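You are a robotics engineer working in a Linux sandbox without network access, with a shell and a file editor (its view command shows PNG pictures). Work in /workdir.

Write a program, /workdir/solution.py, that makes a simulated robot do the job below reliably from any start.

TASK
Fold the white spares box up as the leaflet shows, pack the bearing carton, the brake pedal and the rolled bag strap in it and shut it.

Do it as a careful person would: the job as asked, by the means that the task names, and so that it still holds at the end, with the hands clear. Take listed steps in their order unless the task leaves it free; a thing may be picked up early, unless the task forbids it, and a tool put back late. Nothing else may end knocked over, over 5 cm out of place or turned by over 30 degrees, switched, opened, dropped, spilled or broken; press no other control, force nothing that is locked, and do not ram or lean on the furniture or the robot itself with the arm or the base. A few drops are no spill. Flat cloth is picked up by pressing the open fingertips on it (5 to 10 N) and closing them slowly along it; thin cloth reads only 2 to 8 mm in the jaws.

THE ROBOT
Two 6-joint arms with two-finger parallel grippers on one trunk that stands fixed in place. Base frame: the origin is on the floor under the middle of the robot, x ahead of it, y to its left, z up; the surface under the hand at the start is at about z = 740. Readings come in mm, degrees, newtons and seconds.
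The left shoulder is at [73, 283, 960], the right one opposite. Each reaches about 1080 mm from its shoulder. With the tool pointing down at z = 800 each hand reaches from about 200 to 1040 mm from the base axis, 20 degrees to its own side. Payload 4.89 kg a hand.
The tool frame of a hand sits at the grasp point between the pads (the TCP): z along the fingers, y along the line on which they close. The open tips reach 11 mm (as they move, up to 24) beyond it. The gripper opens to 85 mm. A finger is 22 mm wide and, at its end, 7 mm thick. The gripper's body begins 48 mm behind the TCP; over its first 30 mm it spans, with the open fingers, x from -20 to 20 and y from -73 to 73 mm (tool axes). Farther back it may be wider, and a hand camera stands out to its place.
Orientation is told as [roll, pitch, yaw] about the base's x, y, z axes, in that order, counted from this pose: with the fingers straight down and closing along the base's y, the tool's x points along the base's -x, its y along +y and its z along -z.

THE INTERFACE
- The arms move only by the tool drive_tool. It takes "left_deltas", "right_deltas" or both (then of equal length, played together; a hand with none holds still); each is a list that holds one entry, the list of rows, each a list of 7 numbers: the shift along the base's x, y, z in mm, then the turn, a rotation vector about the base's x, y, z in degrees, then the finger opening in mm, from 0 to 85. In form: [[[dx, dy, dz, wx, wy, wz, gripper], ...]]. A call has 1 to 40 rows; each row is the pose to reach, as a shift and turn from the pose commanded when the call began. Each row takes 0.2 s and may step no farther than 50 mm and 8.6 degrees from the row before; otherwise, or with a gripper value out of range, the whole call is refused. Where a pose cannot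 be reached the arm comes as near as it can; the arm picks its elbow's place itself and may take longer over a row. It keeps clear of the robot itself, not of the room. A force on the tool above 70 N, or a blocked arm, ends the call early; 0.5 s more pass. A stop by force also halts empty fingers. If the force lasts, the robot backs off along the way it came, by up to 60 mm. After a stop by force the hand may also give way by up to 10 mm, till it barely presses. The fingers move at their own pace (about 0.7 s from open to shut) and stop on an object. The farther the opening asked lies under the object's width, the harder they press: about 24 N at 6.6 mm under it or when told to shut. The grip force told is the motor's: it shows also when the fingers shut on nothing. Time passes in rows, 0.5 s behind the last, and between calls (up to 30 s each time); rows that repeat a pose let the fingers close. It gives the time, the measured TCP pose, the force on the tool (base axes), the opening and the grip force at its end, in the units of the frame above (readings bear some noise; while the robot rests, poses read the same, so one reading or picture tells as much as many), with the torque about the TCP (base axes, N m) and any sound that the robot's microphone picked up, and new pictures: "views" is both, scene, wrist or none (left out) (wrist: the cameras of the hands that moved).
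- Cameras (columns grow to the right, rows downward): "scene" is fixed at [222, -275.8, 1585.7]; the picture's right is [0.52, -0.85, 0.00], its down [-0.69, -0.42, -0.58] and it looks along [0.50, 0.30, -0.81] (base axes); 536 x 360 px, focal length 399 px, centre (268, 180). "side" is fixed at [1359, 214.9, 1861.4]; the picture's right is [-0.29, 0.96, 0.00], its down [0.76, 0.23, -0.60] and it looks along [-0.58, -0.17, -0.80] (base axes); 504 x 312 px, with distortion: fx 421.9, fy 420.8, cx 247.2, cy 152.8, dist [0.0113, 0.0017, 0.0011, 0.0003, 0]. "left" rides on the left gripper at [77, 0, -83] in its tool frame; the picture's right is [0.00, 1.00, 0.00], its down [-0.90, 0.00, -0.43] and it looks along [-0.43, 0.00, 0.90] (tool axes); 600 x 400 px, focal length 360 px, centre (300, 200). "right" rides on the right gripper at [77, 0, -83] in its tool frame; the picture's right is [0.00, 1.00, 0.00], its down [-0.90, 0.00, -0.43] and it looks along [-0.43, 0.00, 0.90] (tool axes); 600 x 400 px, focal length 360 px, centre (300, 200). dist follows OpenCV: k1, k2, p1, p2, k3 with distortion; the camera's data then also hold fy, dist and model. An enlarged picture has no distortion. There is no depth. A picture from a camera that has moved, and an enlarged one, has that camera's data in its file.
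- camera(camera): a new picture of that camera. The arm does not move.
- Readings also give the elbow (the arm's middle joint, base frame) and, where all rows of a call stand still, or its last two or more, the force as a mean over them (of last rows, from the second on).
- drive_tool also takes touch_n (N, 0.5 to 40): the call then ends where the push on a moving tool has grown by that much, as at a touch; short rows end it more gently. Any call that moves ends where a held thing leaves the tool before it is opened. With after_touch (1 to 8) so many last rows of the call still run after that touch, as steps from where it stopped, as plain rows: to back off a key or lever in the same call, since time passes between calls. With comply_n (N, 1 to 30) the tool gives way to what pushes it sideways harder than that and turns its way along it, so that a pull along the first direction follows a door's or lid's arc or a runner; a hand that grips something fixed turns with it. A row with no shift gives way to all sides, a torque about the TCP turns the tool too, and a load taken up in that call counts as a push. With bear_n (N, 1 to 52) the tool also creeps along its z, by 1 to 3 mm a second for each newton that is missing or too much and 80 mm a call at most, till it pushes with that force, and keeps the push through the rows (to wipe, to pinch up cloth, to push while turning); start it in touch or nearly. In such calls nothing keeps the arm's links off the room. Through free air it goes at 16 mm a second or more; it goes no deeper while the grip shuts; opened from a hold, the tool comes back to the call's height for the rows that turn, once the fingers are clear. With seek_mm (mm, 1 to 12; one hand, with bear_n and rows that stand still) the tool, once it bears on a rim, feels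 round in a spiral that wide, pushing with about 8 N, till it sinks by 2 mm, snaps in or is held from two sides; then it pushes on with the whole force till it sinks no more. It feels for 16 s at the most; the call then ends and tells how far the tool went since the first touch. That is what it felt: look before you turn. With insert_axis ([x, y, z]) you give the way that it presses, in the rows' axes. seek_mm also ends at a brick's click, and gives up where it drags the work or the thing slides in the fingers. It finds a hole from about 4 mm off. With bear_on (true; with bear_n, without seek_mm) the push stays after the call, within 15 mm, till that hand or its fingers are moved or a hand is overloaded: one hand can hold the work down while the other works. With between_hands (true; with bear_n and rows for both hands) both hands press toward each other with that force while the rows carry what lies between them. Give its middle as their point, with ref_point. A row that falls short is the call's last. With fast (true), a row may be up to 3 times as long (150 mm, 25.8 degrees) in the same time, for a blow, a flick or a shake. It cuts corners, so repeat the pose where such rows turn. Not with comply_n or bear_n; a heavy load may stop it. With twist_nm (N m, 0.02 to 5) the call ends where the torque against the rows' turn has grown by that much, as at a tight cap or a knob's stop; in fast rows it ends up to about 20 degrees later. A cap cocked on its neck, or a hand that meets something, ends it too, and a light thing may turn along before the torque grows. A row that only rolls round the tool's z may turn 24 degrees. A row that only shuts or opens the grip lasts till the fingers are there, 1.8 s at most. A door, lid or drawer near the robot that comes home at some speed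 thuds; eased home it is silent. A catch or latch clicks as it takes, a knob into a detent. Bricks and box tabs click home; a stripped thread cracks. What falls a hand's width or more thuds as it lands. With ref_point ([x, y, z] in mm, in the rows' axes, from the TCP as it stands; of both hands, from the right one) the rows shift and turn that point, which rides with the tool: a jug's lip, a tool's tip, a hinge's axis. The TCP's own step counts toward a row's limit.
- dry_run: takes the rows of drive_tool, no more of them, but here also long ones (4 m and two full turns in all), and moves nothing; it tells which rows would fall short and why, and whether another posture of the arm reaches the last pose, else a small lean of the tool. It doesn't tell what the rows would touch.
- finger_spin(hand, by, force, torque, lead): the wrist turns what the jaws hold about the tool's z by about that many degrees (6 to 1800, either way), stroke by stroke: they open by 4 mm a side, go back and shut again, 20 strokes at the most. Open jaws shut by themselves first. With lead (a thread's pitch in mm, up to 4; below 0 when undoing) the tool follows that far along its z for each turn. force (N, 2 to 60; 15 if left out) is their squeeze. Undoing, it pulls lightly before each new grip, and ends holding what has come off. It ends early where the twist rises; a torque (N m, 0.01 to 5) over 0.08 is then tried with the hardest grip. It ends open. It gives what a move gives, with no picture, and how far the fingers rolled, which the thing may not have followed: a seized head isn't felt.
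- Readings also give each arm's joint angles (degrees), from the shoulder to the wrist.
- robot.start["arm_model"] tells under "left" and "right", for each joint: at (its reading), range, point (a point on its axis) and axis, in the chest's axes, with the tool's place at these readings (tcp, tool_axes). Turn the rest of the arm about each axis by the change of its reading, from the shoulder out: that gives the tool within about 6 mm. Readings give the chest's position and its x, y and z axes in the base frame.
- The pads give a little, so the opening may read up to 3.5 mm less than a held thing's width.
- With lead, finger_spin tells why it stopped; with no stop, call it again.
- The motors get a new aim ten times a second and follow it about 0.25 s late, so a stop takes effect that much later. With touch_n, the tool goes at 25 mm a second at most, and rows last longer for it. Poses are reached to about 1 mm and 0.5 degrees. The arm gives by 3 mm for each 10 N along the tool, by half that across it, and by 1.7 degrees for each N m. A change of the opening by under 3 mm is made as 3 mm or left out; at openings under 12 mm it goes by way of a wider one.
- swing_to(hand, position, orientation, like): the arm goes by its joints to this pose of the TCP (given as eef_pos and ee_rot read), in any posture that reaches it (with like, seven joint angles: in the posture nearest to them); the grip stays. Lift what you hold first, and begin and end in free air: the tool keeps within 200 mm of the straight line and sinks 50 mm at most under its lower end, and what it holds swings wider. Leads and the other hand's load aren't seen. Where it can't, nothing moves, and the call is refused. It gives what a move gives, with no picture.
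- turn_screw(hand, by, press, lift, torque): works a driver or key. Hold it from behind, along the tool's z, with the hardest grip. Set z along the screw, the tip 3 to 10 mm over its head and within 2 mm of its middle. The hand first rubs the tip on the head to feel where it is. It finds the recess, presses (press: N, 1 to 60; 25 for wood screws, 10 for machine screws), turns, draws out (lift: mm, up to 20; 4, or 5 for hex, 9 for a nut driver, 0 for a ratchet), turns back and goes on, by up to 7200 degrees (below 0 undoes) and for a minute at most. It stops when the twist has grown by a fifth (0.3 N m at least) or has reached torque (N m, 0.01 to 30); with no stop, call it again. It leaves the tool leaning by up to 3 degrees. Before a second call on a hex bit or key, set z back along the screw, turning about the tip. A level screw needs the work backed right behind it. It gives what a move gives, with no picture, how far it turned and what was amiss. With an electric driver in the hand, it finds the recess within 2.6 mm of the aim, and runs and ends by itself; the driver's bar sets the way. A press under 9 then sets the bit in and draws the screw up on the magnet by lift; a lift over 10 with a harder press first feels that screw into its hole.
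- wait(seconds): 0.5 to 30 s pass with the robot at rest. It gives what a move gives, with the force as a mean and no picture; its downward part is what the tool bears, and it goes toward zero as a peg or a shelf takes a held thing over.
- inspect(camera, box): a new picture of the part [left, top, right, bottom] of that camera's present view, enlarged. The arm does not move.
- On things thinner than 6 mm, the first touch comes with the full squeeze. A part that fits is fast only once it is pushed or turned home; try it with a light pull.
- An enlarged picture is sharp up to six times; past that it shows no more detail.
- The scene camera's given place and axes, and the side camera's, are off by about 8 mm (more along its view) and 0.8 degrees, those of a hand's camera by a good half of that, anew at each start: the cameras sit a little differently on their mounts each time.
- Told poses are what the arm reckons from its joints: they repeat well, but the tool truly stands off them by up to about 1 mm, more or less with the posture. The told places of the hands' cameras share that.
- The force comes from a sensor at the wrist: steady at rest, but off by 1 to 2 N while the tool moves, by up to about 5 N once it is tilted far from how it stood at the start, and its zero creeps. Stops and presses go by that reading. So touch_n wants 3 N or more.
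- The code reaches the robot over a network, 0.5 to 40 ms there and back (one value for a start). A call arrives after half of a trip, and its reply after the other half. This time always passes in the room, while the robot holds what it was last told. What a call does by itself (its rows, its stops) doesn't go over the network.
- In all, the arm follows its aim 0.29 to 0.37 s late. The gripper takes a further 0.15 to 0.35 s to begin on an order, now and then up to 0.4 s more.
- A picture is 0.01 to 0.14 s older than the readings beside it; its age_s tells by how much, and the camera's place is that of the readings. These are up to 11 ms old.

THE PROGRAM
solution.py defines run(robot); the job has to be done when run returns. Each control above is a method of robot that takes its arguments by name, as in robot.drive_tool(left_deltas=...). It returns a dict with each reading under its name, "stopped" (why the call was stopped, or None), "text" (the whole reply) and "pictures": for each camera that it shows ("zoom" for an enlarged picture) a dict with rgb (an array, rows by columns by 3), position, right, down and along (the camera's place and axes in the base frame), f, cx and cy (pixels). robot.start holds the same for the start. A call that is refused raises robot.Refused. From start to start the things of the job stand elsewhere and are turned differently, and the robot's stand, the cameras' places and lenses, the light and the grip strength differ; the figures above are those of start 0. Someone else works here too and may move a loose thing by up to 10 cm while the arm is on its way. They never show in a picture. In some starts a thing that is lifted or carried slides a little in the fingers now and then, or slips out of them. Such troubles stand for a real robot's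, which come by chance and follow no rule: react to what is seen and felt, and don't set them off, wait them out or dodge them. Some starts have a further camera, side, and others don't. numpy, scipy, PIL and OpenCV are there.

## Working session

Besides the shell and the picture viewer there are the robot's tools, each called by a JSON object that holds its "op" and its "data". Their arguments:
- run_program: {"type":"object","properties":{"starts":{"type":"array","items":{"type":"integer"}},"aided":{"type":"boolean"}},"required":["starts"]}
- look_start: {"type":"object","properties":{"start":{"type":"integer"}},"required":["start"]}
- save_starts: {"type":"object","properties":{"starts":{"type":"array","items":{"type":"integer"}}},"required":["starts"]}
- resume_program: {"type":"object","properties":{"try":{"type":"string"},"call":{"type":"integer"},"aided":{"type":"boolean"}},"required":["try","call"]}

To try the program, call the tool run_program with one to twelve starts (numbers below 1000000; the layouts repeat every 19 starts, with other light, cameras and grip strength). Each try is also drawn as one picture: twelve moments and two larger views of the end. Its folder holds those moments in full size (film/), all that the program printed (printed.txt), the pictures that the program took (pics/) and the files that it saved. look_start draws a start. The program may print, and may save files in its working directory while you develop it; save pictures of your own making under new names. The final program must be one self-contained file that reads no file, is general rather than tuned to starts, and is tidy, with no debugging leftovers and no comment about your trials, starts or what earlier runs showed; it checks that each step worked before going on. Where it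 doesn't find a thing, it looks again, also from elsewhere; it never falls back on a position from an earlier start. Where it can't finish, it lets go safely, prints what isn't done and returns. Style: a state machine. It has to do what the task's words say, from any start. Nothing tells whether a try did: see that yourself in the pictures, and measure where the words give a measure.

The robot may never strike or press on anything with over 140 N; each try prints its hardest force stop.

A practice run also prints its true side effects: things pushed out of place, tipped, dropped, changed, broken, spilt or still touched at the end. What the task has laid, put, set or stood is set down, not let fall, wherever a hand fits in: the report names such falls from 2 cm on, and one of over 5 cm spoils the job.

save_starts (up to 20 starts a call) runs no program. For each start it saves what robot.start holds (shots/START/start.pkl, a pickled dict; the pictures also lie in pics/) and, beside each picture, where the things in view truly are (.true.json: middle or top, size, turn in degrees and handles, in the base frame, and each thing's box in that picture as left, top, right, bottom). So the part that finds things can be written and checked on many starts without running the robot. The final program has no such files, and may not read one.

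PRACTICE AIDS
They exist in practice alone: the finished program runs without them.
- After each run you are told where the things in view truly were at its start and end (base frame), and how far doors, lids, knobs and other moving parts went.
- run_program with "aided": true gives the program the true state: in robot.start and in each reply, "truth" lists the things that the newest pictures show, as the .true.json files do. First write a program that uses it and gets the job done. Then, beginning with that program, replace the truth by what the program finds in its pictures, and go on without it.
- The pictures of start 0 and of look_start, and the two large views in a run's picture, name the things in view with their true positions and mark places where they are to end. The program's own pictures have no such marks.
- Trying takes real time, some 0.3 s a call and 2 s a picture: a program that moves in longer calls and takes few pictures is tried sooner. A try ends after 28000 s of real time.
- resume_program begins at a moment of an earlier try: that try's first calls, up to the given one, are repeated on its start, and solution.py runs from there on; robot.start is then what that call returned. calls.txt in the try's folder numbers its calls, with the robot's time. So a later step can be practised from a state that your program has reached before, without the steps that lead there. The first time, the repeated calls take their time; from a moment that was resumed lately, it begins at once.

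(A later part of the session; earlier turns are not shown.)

```bash
cd /workdir && ls && ls src dev runs | head -100 && wc -l src/* && cat dev/build.sh
```

```text
dev
pics
runs
shots
solution.py
src
start0
tmp
dev:
bench.py
build.sh
core.py
e1.py
e2.py
e3.py
e4.py
e5.py
e6.py
e7.py
ed.py
fake.py
last.sh
maps.py
mk.sh
mont.py
old
ops.py
overlay.py
reh.sh
rehearse.py
s1.py
sum.py
t1.py
t2.py
t3.py
t4.py
t5.py
t6.py
tr.py
util.py
vlib.py

runs:
002_start8
003_start8
004_start1
005_start1
006_start1
007_start1
008_start1
009_start1
010_start1
011_start1
012_start1
013_start1
014_start1
015_start1
016_start1
017_start1
018_start1
019_start1
020_start1
021_start1
022_start1
023_start1
024_start1
025_start1
026_start1
027_start0
027_start11
027_start13
027_start15
027_start17
027_start2
027_start4
027_start9
028_start1
029_start1
030_start1
031_start1
032_start1
033_start0
033_start13
033_start2
033_start5
034_start0
035_start13
035_start2
035_start4
035_start5
036_start5
037_start5
038_start5
039_start0
039_start13
039_start2
039_start3
040_start3
041_start10
041_start11
041_start6
041_start7
041_start8
041_start9
042_start12
042_start14
042_start15
042_start16
  188 src/p1_basics.py
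  122 src/p2_box.py
  166 src/p3_vision.py
  163 src/p4_table.py
  104 src/p5_arms.py
  253 src/p6_paths.py
  270 src/p7_worker.py
  440 src/p8_job.py
 1706 total
#!/bin/bash
# build.sh clean | build.sh [verbose(0/1)] [stop_at] [attempts] [resume-from dir]
cd /workdir; cat src/p*.py > solution.py
if [ "$1" != clean ]; then
  printf '\n_VERBOSE=%s; _STOP_AT="%s"; MOST_ATTEMPTS=%s; _FROM="%s"; _SPLIT="%s".split()\n' "${1:-1}" "$2" "${3:-MOST_ATTEMPTS}" "$4" "$SPLIT" >> solution.py; cat dev/overlay.py >> solution.py
fi
python3 -c "
import ast;ast.parse(open('solution.py').read());exec(open('solution.py').read())"; wc -l solution.py
```

```bash
cd /workdir && cat src/p1_basics.py src/p2_box.py src/p3_vision.py
```

```text
"""Folds the white spares box as its leaflet shows, packs the three spares in it and shuts it.

Lengths are in mm, angles in degrees and forces in N. Everything is found with the two hand cameras.
"""
import itertools
import re

import cv2
import numpy as np
from scipy import ndimage
from scipy.spatial.transform import Rotation

TABLE_Z = 740.0
HANDS = ("left", "right")
OTHER = {"left": "right", "right": "left"}
X, Y, Z = np.eye(3)


class Trouble(Exception):
    """A step did not go as it should."""


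# ---------------------------------------------------------------- geometry

def vec(*values):
    return np.array(values, float)


def sin(angle):
    return np.sin(np.radians(angle))


def cos(angle):
    return np.cos(np.radians(angle))


def heading(angle):
    return vec(cos(angle), sin(angle), 0)


def bearing(v):
    return np.degrees(np.arctan2(v[1], v[0]))


def wrap(angle, period=360):
    return (angle + period / 2) % period - period / 2


def length(v):
    return np.linalg.norm(v, axis=-1)


def unit(v):
    return v / np.maximum(length(v), 1e-9)[..., None]


def turn(rotation_vector):
    return cv2.Rodrigues(np.radians(rotation_vector))[0]


def put(place, points):
    """Base-frame positions of points given in the frame of a place (x, y, yaw) on the table."""
    return points @ turn(Z * place[2]).T + (place[0], place[1], TABLE_Z)


def seen_from(place, points):
    """The reverse of put."""
    return (points - vec(place[0], place[1], TABLE_Z)) @ turn(Z * place[2])


# ---------------------------------------------------------------- hand poses
# A pose is [x, y, z of the shut fingertips, bearing of the hand camera, lean x, lean y, opening].

TIP = 23.8
SHOULDERS = {"left": vec(60, 420, 960), "right": vec(60, -420, 960)}
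DOWN = np.diag([-1.0, 1.0, -1.0])
FINGERTIP = np.array([(side * x, y, rise) for side in (1, -1) for x, y, rise in
                      ((8, 0, 0), (8, 6, 0), (11, 6, 3), (7, 11, 6.5), (7, 12.5, 11))])


def pose(point, camera, toward=0, lean=0, opening=0):
    return vec(*point, camera, lean * cos(toward), lean * sin(toward), opening)


def tool_axes(q):
    return turn(vec(-q[5], q[4], 0)) @ turn(Z * (q[3] - 180)) @ DOWN


def tcp(q):
    return q[:3] - TIP * tool_axes(q)[:, 2]


def placed(place, q):
    """The base-frame pose for one given in the frame of a place."""
    return vec(*put(place, q[:3]), q[3] + place[2], *(turn(Z * place[2])[:2, :2] @ q[4:6]), q[6])


def unplaced(place, q):
    return vec(*seen_from(place, q[:3]), q[3] - place[2], *(q[4:6] @ turn(Z * place[2])[:2, :2]), q[6])


def shifted(q, shift=(0, 0, 0), opening=None):
    return vec(*(q[:3] + shift), *q[3:6], q[6] if opening is None else opening)


def at_height(q, z):
    return shifted(q, Z * (z - q[2]))


def drawn_back(q, distance):
    return shifted(q, -tool_axes(q)[:, 2] * distance)


def tip_rise(opening):
    """How far the fingertips draw back as they open."""
    return 56.7 - np.sqrt(57 ** 2 - (opening / 2 - 6.3) ** 2)


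def foremost(q, direction):
    """Offset of the point of the fingertips that lies farthest along a direction."""
    points = np.vstack([FINGERTIP * (1, side, -1) + (0, side * q[6] / 2, -tip_rise(q[6]))
                        for side in (1, -1)]) @ tool_axes(q).T
    weights = np.exp((points @ direction - max(points @ direction)) / 0.2)
    return weights @ points / weights.sum()


def touching(q, direction):
    """Shifts a pose so that the fingertips, coming along a direction, just touch its point."""
    return shifted(q, -foremost(q, direction))


def standing(q, z):
    """Shifts a pose so that the lowest point of the fingertips is at height z."""
    return at_height(q, z - foremost(q, -Z)[2])


def by_pad(q, direction):
    """Shifts an open pose so that the tip of the pad that faces along a direction is at its point."""
    axes = tool_axes(q)
    return shifted(q, axes[:, 1] * np.sign(axes[:, 1] @ direction) * q[6] / 2 + axes[:, 2] * tip_rise(q[6]))


def viewing(target, height, camera, tilt=25.6):
    """The pose in which the hand camera looks at a point from that height above it."""
    q = pose((0, 0, 0), camera, camera + 180, 25.6 - tilt, 85)
    along = tool_axes(q) @ vec(-0.43, 0, 0.9)
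    return shifted(q, target + along * height / along[2] - tool_axes(q) @ vec(77, 0, -83 - TIP))


def arm_joints(hand, q):
    """The arm's corners from flange to shoulder at a base-frame pose, and how far it is from stretched or folded."""
    side = 1 if hand == "left" else -1
    shoulder, up = SHOULDERS[hand], -tool_axes(q)[:, 2]
    flange = q[:3] + 266 * up
    span = flange - shoulder
    out = heading(bearing(span) + side * (90 + np.degrees(np.arcsin(min(1, 134 / length(span[:2]))))))
    wrist = flange - 100 * unit(np.cross(out * side, up))
    span = wrist + 134 * out - shoulder
    along = min(425, (span @ span + 425 ** 2 - 392 ** 2) / (2 * length(span)))
    elbow = shoulder + along * unit(span) + np.sqrt(425 ** 2 - along ** 2) * np.cross(unit(span), out * side)
    corners = flange, wrist, wrist + 127 * out, elbow - 7 * out, elbow - 137 * out, shoulder - 137 * out
    return corners, min(817 - length(span), length(span) - 158)


def reach_left(hand, q):
    return arm_joints(hand, q)[1]


def arm_balls(hand, q):
    """The hand (the first 17 rows) and its arm as rows of x, y, z, radius."""
    flange, wrist, forearm_end, elbow, upper_end, shoulder = arm_joints(hand, q)[0]
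    half = q[6] / 2
    finger = ((half + 2, 8, 11), (half + 2, 28, 12), (half + 12, 52, 17), (max(half, 20) + 16, 72, 19), (44, 90, 19))
    gripper = np.array([(0, side * y, -rise, radius) for side in (1, -1) for y, rise, radius in finger]
                       + [(0, 0, -95, 30), (0, 0, -140, 40), (78, 0, -122, 30), (48, 0, -128, 20), (-42, 0, -124, 18)])
    links = ((flange - 0.4 * (flange - q[:3]), flange + 0.08 * (flange - q[:3]), 5, 42),
             (flange, wrist + 0.2 * (wrist - flange), 5, 42),
             (wrist, forearm_end + 0.15 * (forearm_end - wrist), 5, 42),
             (forearm_end, elbow, 10, 42),
             (elbow, upper_end + 0.15 * (upper_end - elbow), 4, 88),
             (upper_end, shoulder, 7, 78))
    return np.vstack([np.c_[q[:3] + gripper[:, :3] @ tool_axes(q).T, gripper[:, 3]]]
                     + [np.c_[np.linspace(a, b, count), np.full(count, radius)] for a, b, count, radius in links])


def gap(balls, others):
    return (length(balls[:, None, :3] - others[:, :3]) - balls[:, 3:] - others[:, 3]).min()


# ---------------------------------------------------------------- the box
# Box frame: the origin is under the middle of the base, y points to the lid and x to the right side.

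CARD = 3.0
SIDE_X, SIDE_HEIGHT = 91.4, 45.3
EAR_Y = 63.3
WALL_Y, WALL_HEIGHT, WALL_TOP = 66.6, 45.1, 6.6
LID_DEPTH, FLAP_DEPTH = 122.9, 37.0
WING_X, WING_DEPTH = 86.8, 37.2
LID_Y = WALL_Y + WALL_HEIGHT
FLAP_Y = LID_Y + LID_DEPTH
BLANK_MIDDLE = 50 * Y
SIDE_NAME = {1: "right", -1: "left"}
LOCKED = 90


class Panel:
    """A convex piece of the flat blank; its outline begins and ends on the crease to its parent."""

    def __init__(self, parent, outline):
        self.parent = parent
        self.corners = np.c_[np.array(outline, float), np.full(len(outline), CARD / 2)]
        middle = self.corners.mean(0)
        self.edges = np.roll(self.corners, -1, 0) - self.corners
        outward = unit(np.cross(self.edges, Z))
        self.outward = outward * np.sign(((self.corners - middle) * outward).sum(1))[:, None]
        self.axis = np.cross(Z, self.outward[-1])
        self.normals = np.vstack([self.outward, Z, -Z])
        self.offsets = np.r_[(self.outward * self.corners).sum(1), CARD, 0]
        shares = [(np.arange(n) + 0.5) / n for n in np.maximum(1, (length(self.edges) / 6).astype(int))]
        edge = np.concatenate([np.full(len(share), i) for i, share in enumerate(shares)])
        rim = self.corners[edge] + np.concatenate(shares)[:, None] * self.edges[edge]
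        self.rim = np.vstack([rim + Z * CARD / 2, rim - Z * CARD / 2])
        self.rim_way = np.tile(unit(self.edges)[edge], (2, 1))
        self.face = np.vstack([middle + share * (rim[::2] - middle) for share in (1, 0.7, 0.35)])

    def covers(self, points):
        return (points @ self.normals.T < self.offsets).all(-1)


def make_panels():
    def both_halves(*half):
        return list(half) + [(-x, y) for x, y in half[::-1]]

    top_y = -LID_Y - WALL_TOP
    panels = {
        "base": Panel(None, both_halves((SIDE_X, -WALL_Y), (SIDE_X, WALL_Y))),
        "front wall": Panel("base", both_halves((92.5, -WALL_Y), (92.5, -LID_Y))),
        "wall top": Panel("front wall", both_halves((89, -LID_Y), (89, top_y))),
        "inner wall": Panel("wall top", both_halves((89, top_y), (86, -161.5))),
        "back wall": Panel("base", both_halves((SIDE_X, WALL_Y), (SIDE_X, LID_Y))),
        "lid": Panel("back wall", both_halves((87.8, LID_Y), (87.8, FLAP_Y))),
        "flap": Panel("lid", both_halves((82, FLAP_Y), (71, FLAP_Y + FLAP_DEPTH))),
    }
    one_side = {
        "side": ("base", [(SIDE_X, -EAR_Y), (136.7, -EAR_Y), (136.7, EAR_Y), (SIDE_X, EAR_Y)]),
        "front ear": ("{} side", [(134.6, -EAR_Y), (134.6, -102), (124.6, -122.2), (94.8, -122.2), (94.8, -EAR_Y)]),
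        "back ear": ("{} side", [(134.6, EAR_Y), (134.6, 96), (124.4, 116), (94.4, 116), (94.4, EAR_Y)]),
        "wing": ("lid", [(WING_X, 117), (102.4, 123.7), (114.4, 139.3), (124, 159), (124, 214), (WING_X, 228)]),
    }
    for (sign, side), (name, (parent, outline)) in itertools.product(SIDE_NAME.items(), one_side.items()):
        panels[f"{side} {name}"] = Panel(parent.format(side), [(sign * x, y) for x, y in outline])
    for panel in panels.values():
        beyond = panel.corners + panel.edges / 2 + panel.outward / 2
        creased = np.any([other.covers(beyond) for other in panels.values()], 0)
        panel.white = np.r_[creased, True, True]
    return panels


PANELS = make_panels()


class Box:
    """Where the box is, how far each crease is folded and which panel lies on the table."""

    def __init__(self, place, folds=(), lying="base"):
        self.place = vec(*place)
        self.folds = {**dict.fromkeys(PANELS, 0.0), **dict(folds)}
        self.lying = lying

    def but(self, folds=(), place=None):
        return Box(self.place if place is None else place, {**self.folds, **dict(folds)}, self.lying)

    def bent(self):
        """The folds that may change: those that are neither flat nor locked."""
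        return {name: angle for name, angle in self.folds.items() if angle not in (0, LOCKED)}

    def frames(self):
        """For each panel, the rotation and shift that carry it from the flat blank to the base frame."""
        frames = {"base": (np.eye(3), np.zeros(3))}
        for name, panel in list(PANELS.items())[1:]:
            rotation, shift = frames[panel.parent]
            folded = rotation @ turn(panel.axis * self.folds[name])
            frames[name] = folded, shift + (rotation - folded) @ panel.corners[0]
        rotation, shift = frames[self.lying]
        down = turn(Z * self.place[2]) @ rotation.T
        return {name: (down @ r, down @ (s - shift) + put(self.place, np.zeros(3))) for name, (r, s) in frames.items()}

    def points(self, part="rim"):
        """The points of the panels' rims, corners or faces in the base frame."""
        return np.vstack([getattr(PANELS[name], part) @ r.T + s for name, (r, s) in self.frames().items()])

    def rim_ways(self):
        return np.vstack([PANELS[name].rim_way @ r.T for name, (r, _) in self.frames().items()])

    def shows_white(self, eye, rays):
        """For each ray from the eye: does it first meet a white face, not a cut edge or the table?"""
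        depth, white = np.full(len(rays), np.inf), np.zeros(len(rays), bool)
        for name, (rotation, shift) in self.frames().items():
            panel = PANELS[name]
            slope = panel.normals @ rotation.T @ rays.T + 1e-12
            reach = (panel.offsets - panel.normals @ rotation.T @ (eye - shift))[:, None] / slope
            entries = np.where(slope < 0, reach, 0)
            entry = entries.max(0)
            hit = (entry < np.where(slope > 0, reach, np.inf).min(0)) & (entry < depth)
            depth[hit], white[hit] = entry[hit], panel.white[entries[:, hit].argmax(0)]
        return white


RIM_OWNER = np.concatenate([[name] * len(panel.rim) for name, panel in PANELS.items()])


# ---------------------------------------------------------------- pictures

class View:
    """A picture of a hand camera. The mount is that camera's shift and turn from its told place."""

    def __init__(self, picture, hand, mount, balls):
        self.hand, self.mount, self.focal = hand, mount, picture["f"]
        self.centre = vec(picture["cx"], picture["cy"]) - 0.5
        self.told_eye = vec(*picture["position"])
        self.told_axes = np.array([picture["right"], picture["down"], picture["along"]]).T
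        rgb = picture["rgb"]
        if "dist" in picture:
            lens = np.array([[self.focal, 0, self.centre[0]], [0, picture["fy"], self.centre[1]], [0, 0, 1]])
            plain = np.array([[self.focal, 0, self.centre[0]], [0, self.focal, self.centre[1]], [0, 0, 1]])
            rgb = cv2.undistort(rgb, lens, vec(*picture["dist"]), None, plain)
        self.rgb = cv2.GaussianBlur(rgb.astype(np.float32), (0, 0), 0.7)
        self.logs = np.log(self.rgb + 6)
        self.whiteness = self.logs[..., 2] - 0.4 * self.logs[..., 0]
        rows, columns = rgb.shape[:2]
        rays = self.rays(np.dstack(np.meshgrid(np.arange(2, columns, 4), np.arange(2, rows, 4))))
        offsets = balls[:, :3] - self.eye
        ahead = np.sqrt(np.maximum(0, length(offsets) ** 2 - (balls[:, 3] + 4) ** 2))
        in_front = (offsets @ self.axes[:, 2] > 20) & (ahead > 0)
        hidden = (rays @ offsets[in_front].T > ahead[in_front]).any(-1)
        self.open = cv2.resize((~hidden).astype(np.float32), (columns, rows))

    @property
    def eye(self):
        return self.told_eye + self.told_axes @ self.mount[:3]

    @property
    def axes(self):
        return self.told_axes @ turn(self.mount[3:])

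    def project(self, points):
        local = (points - self.eye) @ self.axes
        return self.centre + self.focal * local[..., :2] / np.maximum(local[..., 2:], 1)

    def rays(self, pixels):
        plane = (pixels - self.centre) / self.focal
        return unit(np.concatenate([plane, np.ones_like(plane[..., :1])], -1)) @ self.axes.T

    def sees(self, pixels):
        return sample(self.open, pixels) > 0.99


def sample(image, pixels):
    """The image at pixels (any shape by 2), 0 outside it."""
    count = pixels.size // 2
    grid = np.zeros((count // 1024 + 1, 1024, 2), np.float32)
    grid.reshape(-1, 2)[:count] = pixels.reshape(-1, 2)
    values = cv2.remap(image, grid, None, cv2.INTER_LINEAR)
    return values.reshape((-1,) + image.shape[2:])[:count].reshape(pixels.shape[:-1] + image.shape[2:])


def across(ways):
    return np.stack([ways[..., 1], -ways[..., 0]], -1)


def white_edges(view, box, width=1.2):
    """The rim points at which white should end in the view: numbers, pixels and ways out of the white."""
    points = box.points()
    pixels = view.project(points)
    normals = across(unit(view.project(points + box.rim_ways()) - pixels))
    beside = np.vstack([pixels - width * normals, pixels + width * normals])
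    before, behind = box.shows_white(view.eye, view.rays(beside)).reshape(2, -1)
    numbers = np.flatnonzero(before != behind)
    return numbers, pixels[numbers], (normals * np.where(before, 1, -1)[:, None])[numbers]


def find_edges(view, pixels, normals, reach):
    """Near each pixel, how far along its normal the whiteness drops, and how clearly (0 to 1)."""
    steps = np.arange(-reach - 1.5, reach + 1.6, 0.5)
    lines = pixels[:, None] + steps[:, None] * normals[:, None]
    profile = np.mean([sample(view.whiteness, lines + k * across(normals)[:, None]) for k in (-2, -1, 0, 1, 2)], 0)
    drop, steps = profile[:, :-4] - profile[:, 4:], steps[2:-2]
    best = 1 + (drop / (1 + 0.5 * (steps / reach) ** 2))[:, 1:-1].argmax(1)
    low, top, high = (drop[np.arange(len(drop)), best + k] for k in (-1, 0, 1))
    offset = steps[best] + 0.25 * np.clip((high - low) / np.maximum(2 * top - low - high, 1e-6), -2, 2)
    return offset, np.clip((top - 0.04) / 0.12, 0, 1) * view.sees(lines).all(1)


def evidence(view, box, reach=1.5):
    """For each edge point that should show: its panel, and how well the view bears it out (0 to 1)."""
    numbers, pixels, normals = white_edges(view, box)
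    seen = view.sees(pixels + 4 * normals) & view.sees(pixels - 4 * normals)
    return RIM_OWNER[numbers[seen]], find_edges(view, pixels[seen], normals[seen], reach)[1]


def support(view, box):
    """The share of the box's edges that the view bears out; few edges count for less."""
    clearness = evidence(view, box)[1]
    return clearness.sum() / max(len(clearness), 50)


def fit_box(views, box, creases=(), mounts=(), reaches=(10, 6, 4, 3, 2)):
    """Fits the box's place, the folds of some creases and, in place, some camera mounts to the views."""
    def applied(values):
        for i, mount in enumerate(mounts):
            mount[:] = values[3 + len(creases) + 6 * i:][:6]
        return box.but(zip(creases, values[3:]), values[:3])

    def misses(values):
        points = applied(values).points()
        return np.concatenate([((view.project(points[numbers]) - found) * normals).sum(1)
                               for view, numbers, found, normals, _ in matches])

    values = np.r_[box.place, [box.folds[name] for name in creases], *mounts]
    expected = np.r_[values[:3 + len(creases)], np.zeros(6 * len(mounts))]
    spread = np.r_[10, 10, 3, [5] * len(creases), [3, 3, 3, 0.4, 0.4, 0.4] * len(mounts)]
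    for reach in reaches:
        matches = []
        for view in views:
            numbers, pixels, normals = white_edges(view, applied(values))
            offset, clearness = find_edges(view, pixels, normals, reach)
            matches.append((view, numbers, pixels + offset[:, None] * normals, normals, clearness))
        for _ in range(3):
            miss = misses(values)
            slopes = np.array([misses(values + step) - miss for step in 0.01 * np.eye(len(values))]) / 0.01
            weighted = slopes * np.concatenate([match[4] for match in matches]) / (1 + (3 * miss / reach) ** 2)
            values = values - np.linalg.solve(weighted @ slopes.T + np.diag(spread ** -2),
                                              weighted @ miss + (values - expected) / spread ** 2)
    return applied(values)


def match_box(view, box, creases):
    """Fits the box's place and bent creases to a view. The creases given map to a range of angles to search."""
    bent = box.bent()
    box = fit_box([view], box, bent)
    for crease, (low, high) in creases.items():
        angles = np.arange(low, high + 1, 3)
        scores = [(evidence(view, box.but({crease: angle}), 2)[1] - 0.45).sum() for angle in angles]
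        surprise = np.minimum(10, 0.4 * np.abs(angles - box.folds[crease]))
        box = box.but({crease: angles[np.argmax(scores - surprise)]})
    return fit_box([view], box, {**bent, **creases}, reaches=(4, 3, 2)) if creases else box


def best_shift(view, image, inner, outer, shifts, contrast):
    """The shift at which the image is most clearly higher at the inner points than at the outer, and its score."""
    pixels = [view.project((points + shifts[:, None]).astype(np.float32)) for points in (inner, outer)]
    step = np.tanh((sample(image, pixels[0]) - sample(image, pixels[1])) / contrast)
    scores = (step * (view.sees(pixels[0]) & view.sees(pixels[1]))).mean(1)
    return scores.max(), shifts[scores.argmax()]


def grid(radius, step):
    line = np.arange(-radius, radius + step / 2, step)
    shifts = np.array([(x, y, 0) for x in line for y in line])
    return shifts[length(shifts) < radius + step / 2]


def search_box(view, box, radius, yaws):
    """The box of this shape, within a radius of its place and at one of the yaws, that fits the view best."""
    results = []
    image = cv2.GaussianBlur(view.whiteness, (0, 0), 2)
    for yaw in yaws:
        trial = box.but(place=(*box.place[:2], yaw))
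        numbers, pixels, normals = white_edges(view, trial, 6)
        some = np.linspace(0, len(numbers) - 1, 90).astype(int)
        depth = length(trial.points()[numbers[some]] - view.eye)[:, None]
        inner, outer = (view.eye + depth * view.rays(pixels[some] + k * normals[some]) for k in (-6, 6))
        score, shift = best_shift(view, image, inner, outer, grid(radius, 9), 0.25)
        results.append((score, *(box.place[:2] + shift[:2]), yaw))
    return box.but(place=max(results)[1:])
```

```bash
cd /workdir && cat src/p4_table.py src/p5_arms.py
```

```text
# ---------------------------------------------------------------- the spares

class Spare:
    """A thing to pack, with its widths across y and x and the place that it gets in the box's frame."""

    def __init__(self, name, outline, height, widths, slot, colour, least):
        self.name, self.height, self.widths, self.slot = name, height, widths, vec(*slot)
        self.colour, self.least = vec(*colour), least
        self.solid = np.array([(x, y, z) for x, y in outline for z in (0, height)], float)


def make_spares():
    """The colour weighs the logarithms of red, green and blue; a spare shows at least the value after it."""
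    carton = [(x, y) for x in (-20, 20) for y in (-25, 25)]
    pedal = [(x, side * y) for side in (1, -1) for x, y in ((-27, 15), (-23, 19.3), (24, 14.5), (27, 11))]
    roll = [21 * heading(angle)[:2] for angle in range(0, 360, 20)]
    return [Spare("brake pedal", pedal, 16, (36, 54), (1, 4, 90), (1, -1, 0), 0.5),
            Spare("bearing carton", carton, 18, (50, 40), (51, 4, 0), (-1, 0, 1), 0.22),
            Spare("rolled bag strap", roll, 19, (42, 42), (-50, 4, 0), (-1.7, 0, 0.7), 0.55)]


PEDAL, CARTON, STRAP = SPARES = make_spares()


def card_colour(views, box):
    """The logarithms of red, green and blue of the white card in a camera's views."""
    points = put(box.place, grid(80, 8) + (0, 40, CARD))
    colours = np.vstack([sample(view.logs, view.project(points))[view.sees(view.project(points))] for view in views])
    return np.median(colours[colours.max(1) <= max(np.log(245), np.percentile(colours.max(1), 10))], 0)


def spare_image(view, spare, white):
    """A picture that is high where the spare's colour shows."""
    colours = view.logs - np.float32(white)
    image = colours @ spare.colour
    if spare is STRAP:
        size = int(80 * view.focal / (view.eye[2] - TABLE_Z))
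        image -= cv2.morphologyEx(cv2.blur(image, (5, 5)), cv2.MORPH_OPEN, np.ones((size, size)))
        image -= 4 * sum(np.maximum(0, colours @ other.colour - 0.3) for other in (CARTON, PEDAL))
    return np.float32(np.clip(image, 0, 4 * spare.least))


def fit_spare(view, image, spare, place, floor):
    """Score and place of the spare, standing at the height floor, that fits the image best near a place."""
    for radius, step, turns, width in ((12, 3, range(0, 360, 15), 4), (3, 0.6, range(-10, 11, 2), 1.5)):
        results = []
        for yaw in place[2] + np.array([0] if spare is STRAP else turns):
            solid = put((*place[:2], yaw), spare.solid + Z * floor)
            hull = cv2.convexHull(view.project(solid).astype(np.float32))[:, 0]
            hull = np.vstack([hull, hull[:1]])
            run = np.r_[0, np.cumsum(length(np.diff(hull, axis=0)))]
            rim = np.array([np.interp(np.linspace(0, run[-1], 48, False), run, column) for column in hull.T]).T
            normals = across(unit(np.roll(rim, -1, 0) - np.roll(rim, 1, 0)))
            depth = length(solid.mean(0) - view.eye)
            inner, outer = (view.eye + depth * view.rays(rim + k * view.focal / depth * normals)
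                            for k in (-width, width))
            score, shift = best_shift(view, image, inner, outer, grid(radius, step), spare.least)
            results.append((score, *(place[:2] + shift[:2]), yaw))
        score, place = max(results)[0], vec(*max(results)[1:])
    return score, place


def spare_sightings(view, spare, white, floor, expected):
    """Score and place of whatever looks like the spare: at the expected place, and elsewhere in the view."""
    image = spare_image(view, spare, white)
    guesses = [expected * (1, 1, 0)]
    for level in (1, 1.6, 2.4, 3.2):
        mask = np.uint8((image > level * spare.least) & (view.open > 0.5))
        mask = cv2.morphologyEx(cv2.morphologyEx(mask, cv2.MORPH_OPEN, np.ones((3, 3))), cv2.MORPH_CLOSE, np.ones((5, 5)))
        _, _, stats, centres = cv2.connectedComponentsWithStats(mask)
        for area, ray in zip(stats[1:, cv2.CC_STAT_AREA], view.rays(centres[1:])):
            depth = (TABLE_Z + floor + spare.height / 2 - view.eye[2]) / min(ray[2], -0.01)
            guess = (view.eye + depth * ray) * (1, 1, 0)
            right_size = 600 < area * (depth / view.focal) ** 2 * (ray @ view.axes[:, 2]) ** 3 < 4000
            if right_size and all(length(guess - other) > 6 for other in guesses):
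                guesses.append(guess)
    return [fit_spare(view, image, spare, guess, floor) for guess in guesses]


# ---------------------------------------------------------------- the table

CELL = 4
MAP_CORNER = vec(100, -640)
MAP_POINTS = np.dstack(np.meshgrid(*(np.arange(start, start + 1280, CELL) for start in MAP_CORNER), TABLE_Z))


def footprint(points, margin=0):
    """The map cells within a margin of the points' convex hull."""
    mask = np.zeros(MAP_POINTS.shape[:2], np.uint8)
    hull = cv2.convexHull(np.int32(np.rint((points[:, :2] - MAP_CORNER) / CELL)))
    cv2.fillConvexPoly(mask, hull, 1)
    return (cv2.polylines(mask, [hull], True, 1, 1 + int(2 * margin / CELL))) > 0


def depth_inside(mask):
    """For each cell, how far inside the mask it lies; negative outside."""
    return np.float32(CELL * (ndimage.distance_transform_edt(mask) - ndimage.distance_transform_edt(~mask)))


def map_value(cells, points):
    return sample(cells, np.clip((points[..., :2] - MAP_CORNER) / CELL, 0, len(cells) - 1))


def border_map(views):
    """For each cell, how sharply the views change there, and whether any of them shows it."""
    total, count = np.zeros((2, *MAP_POINTS.shape[:2]))
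    for view in views:
        logs = cv2.GaussianBlur(np.log(view.rgb + 12), (0, 0), 0.8)
        slope = np.hypot(cv2.Sobel(logs, -1, 1, 0), cv2.Sobel(logs, -1, 0, 1)).max(-1) / 8
        pixels = view.project(MAP_POINTS)
        total += view.sees(pixels) * np.minimum(sample(cv2.dilate(slope, np.ones((3, 3))), pixels), 0.15)
        count += view.sees(pixels)
    return total / np.maximum(count, 1), ndimage.binary_fill_holes(count > 0)


def straight_border(points, sharpness, inside, angle):
    """The clearest border across a bearing, between the robot and a point inside: score, bearing, distance."""
    strip = np.int32(np.clip(np.rint(points @ heading(angle) / CELL), 0, 400))
    mean = np.bincount(strip, sharpness, 401) / np.maximum(np.bincount(strip, minlength=401), 60)
    ridge = (mean - np.maximum(np.roll(mean, 4), np.roll(mean, -4)))[5:max(6, int(inside @ heading(angle) / CELL))]
    return ridge.max(), angle, CELL * (5 + ridge.argmax())


def in_front_of(things, middle):
    """The cells that can be reached in a straight line from the middle without meeting one of the things."""
    sector, distance = np.int32(bearing((MAP_POINTS - middle).T).T + 180) % 360, length(MAP_POINTS - middle)
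    nearest = np.full(360, 2000.0)
    np.minimum.at(nearest, sector[things], distance[things])
    return distance < ndimage.grey_opening(nearest, 15, mode="wrap")[sector]


class Table:
    """The table top as seen in the views: where it ends and where things stand that have to stay."""

    def __init__(self, views, box, spares):
        loose = np.any([footprint(box.points("corners"), 12)]
                       + [footprint(put(place, spare.solid), 28) for spare, place in spares.items()], 0)
        middle = put(box.place, BLANK_MIDDLE)
        sharpness, seen = border_map(views)
        plain = seen & ~loose & (MAP_POINTS[..., 0] > 200)
        corners = [[straight_border(MAP_POINTS[plain], sharpness[plain], middle, angle + square)
                    for square in (0, -90)] for angle in np.arange(0, 90, 0.5)]
        edges = [edge for edge in max(corners, key=lambda pair: pair[0][0] + pair[1][0]) if edge[0] > 0.012]
        if not edges:
            raise Trouble("the table's edge was not found")
        self.to_edge = np.float32(np.min([MAP_POINTS @ heading(angle) - distance for _, angle, distance in edges], 0))
        rest = ~loose & (self.to_edge > 20)
        labels, _ = ndimage.label(rest & (sharpness > 0.085), np.ones((3, 3)))
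        things = rest & (~seen | (labels > 0) & (np.bincount(labels.ravel())[labels] > 40))
        self.to_things = 40 + depth_inside(depth_inside(in_front_of(things, middle)) > 40)

    def edge_room(self, points):
        return map_value(self.to_edge, points)

    def free_room(self, points):
        return map_value(self.to_things, points)

    def ball_room(self, balls):
        """How far the balls keep from the standing things, which may rise steeply from their borders."""
        room = self.free_room(balls) - balls[:, 3]
        return np.maximum(room, balls[:, 2] - balls[:, 3] - TABLE_Z - np.clip(50 - 1.4 * room, 50, 330)).min()


# ---------------------------------------------------------------- the arms

REST = {"left": pose((440, 420, 1000), 180), "right": pose((430, -400, 1000), 180)}
CAMERA_RANGE = {"left": (15, 315), "right": (45, 345)}


class Slipped(Trouble):
    """What a hand carried has left it."""


def camera_bearing(hand, angle):
    """The same bearing, within the turn that this hand's wrist can make."""
    middle = np.mean(CAMERA_RANGE[hand])
    return middle + wrap(angle - middle)


def wrist_allows(hand, q):
    return CAMERA_RANGE[hand][0] <= q[3] <= CAMERA_RANGE[hand][1]


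def in_rows(paths, step, swing):
    """Cuts the hands' paths, which are of equal length, into rows of at most that step and swing."""
    corners = np.array(list(paths.values()))
    rows = []
    for start, end in zip(corners.swapaxes(0, 1), corners.swapaxes(0, 1)[1:]):
        count = max(1, *length(end[:, :3] - start[:, :3]) / step, *length(end[:, 3:6] - start[:, 3:6]) / swing)
        rows += [dict(zip(paths, row)) for row in np.linspace(start, end, int(np.ceil(count - 1e-6)) + 1)[1:]]
    return rows


class Arms:
    """Moves the hands along lists of base-frame poses, and remembers where each is told to be."""

    def __init__(self, robot):
        self.robot, self.reading = robot, robot.start
        self.aims = {hand: self.pose(hand) for hand in HANDS}

    def pose(self, hand):
        axes = Rotation.from_euler("xyz", self.reading[f"{hand}_ee_rot"], degrees=True).as_matrix() @ DOWN
        lean = unit(-axes[:2, 2]) * np.degrees(np.arctan2(length(axes[:2, 2]), -axes[2, 2]))
        camera = camera_bearing(hand, bearing(turn(vec(lean[1], -lean[0], 0)) @ axes[:, 0]))
        return vec(*(self.reading[f"{hand}_eef_pos"] + TIP * axes[:, 2]), camera, *lean, np.clip(self.opening(hand), 0, 85))

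    def opening(self, hand):
        return self.reading[f"{hand}_opening"]

    def force(self, hand):
        return vec(*self.reading[f"{hand}_ft_force"])

    def balls(self):
        return np.vstack([arm_balls(hand, self.pose(hand)) for hand in HANDS])

    def wait(self, seconds):
        self.reading = self.robot.wait(seconds=seconds)

    def picture(self, hand):
        self.wait(0.5)
        return self.robot.camera(camera=hand)["pictures"][hand]

    def check(self, rows):
        """Refuses rows that take an arm out of its reach or the arms into each other, or farther than they are."""
        def room(poses):
            return vec(*(reach_left(hand, poses[hand]) - 3 for hand in HANDS),
                       gap(*(arm_balls(hand, poses[hand]) for hand in HANDS)))

        now = {hand: self.pose(hand) for hand in HANDS}
        short = np.any([room({**now, **row}) for row in rows] < np.minimum(0, room(now) - 4), 0)
        if short.any():
            raise Trouble("the arms would meet" if short[2] else "a pose is out of reach")

    def go(self, paths, step=30, swing=7, settle=0, touch=None, carrying=False):
        """Drives the hands along their paths. It says whether a touch of that force ended the move."""
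        rows = in_rows({hand: [self.aims[hand], *path] for hand, path in paths.items()}, step, swing)
        rows += rows[-1:] * settle
        self.check(rows)
        while rows:
            call, rows, told = rows[:40], rows[40:], dict(self.aims)
            deltas = {f"{hand}_deltas": [[self.delta(told[hand], row[hand]) for row in call]] for hand in call[0]}
            self.reading = self.robot.drive_tool(**deltas, **({"touch_n": touch} if touch else {}))
            stopped = self.reading["stopped"]
            if "out of reach" in self.reading["text"]:
                raise Trouble("an arm fell short of its pose")
            if not stopped:
                self.aims.update(call[-1])
                continue
            number = re.search(r"row (\d+)", stopped)
            left_over = call[min(int(number[1]) if number else len(call), len(call)) - 1:]
            self.aims = {hand: shifted(self.pose(hand), opening=q[6]) for hand, q in {**told, **left_over[0]}.items()}
            if "left the tool" not in stopped:
                if touch:
                    return True
                raise Trouble(stopped)
            if carrying:
                raise Slipped("it slipped from the fingers")
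            rest = {hand: [self.aims[hand]] + [row.get(hand, told[hand]) for row in left_over + rows] for hand in HANDS}
            rows = in_rows(rest, 45, 8.3)
        return False

    @staticmethod
    def delta(start, end):
        rotation = Rotation.from_matrix(tool_axes(end) @ tool_axes(start).T).as_rotvec(degrees=True)
        return [float(value) for value in (*(tcp(end) - tcp(start)), *rotation, end[6])]
```

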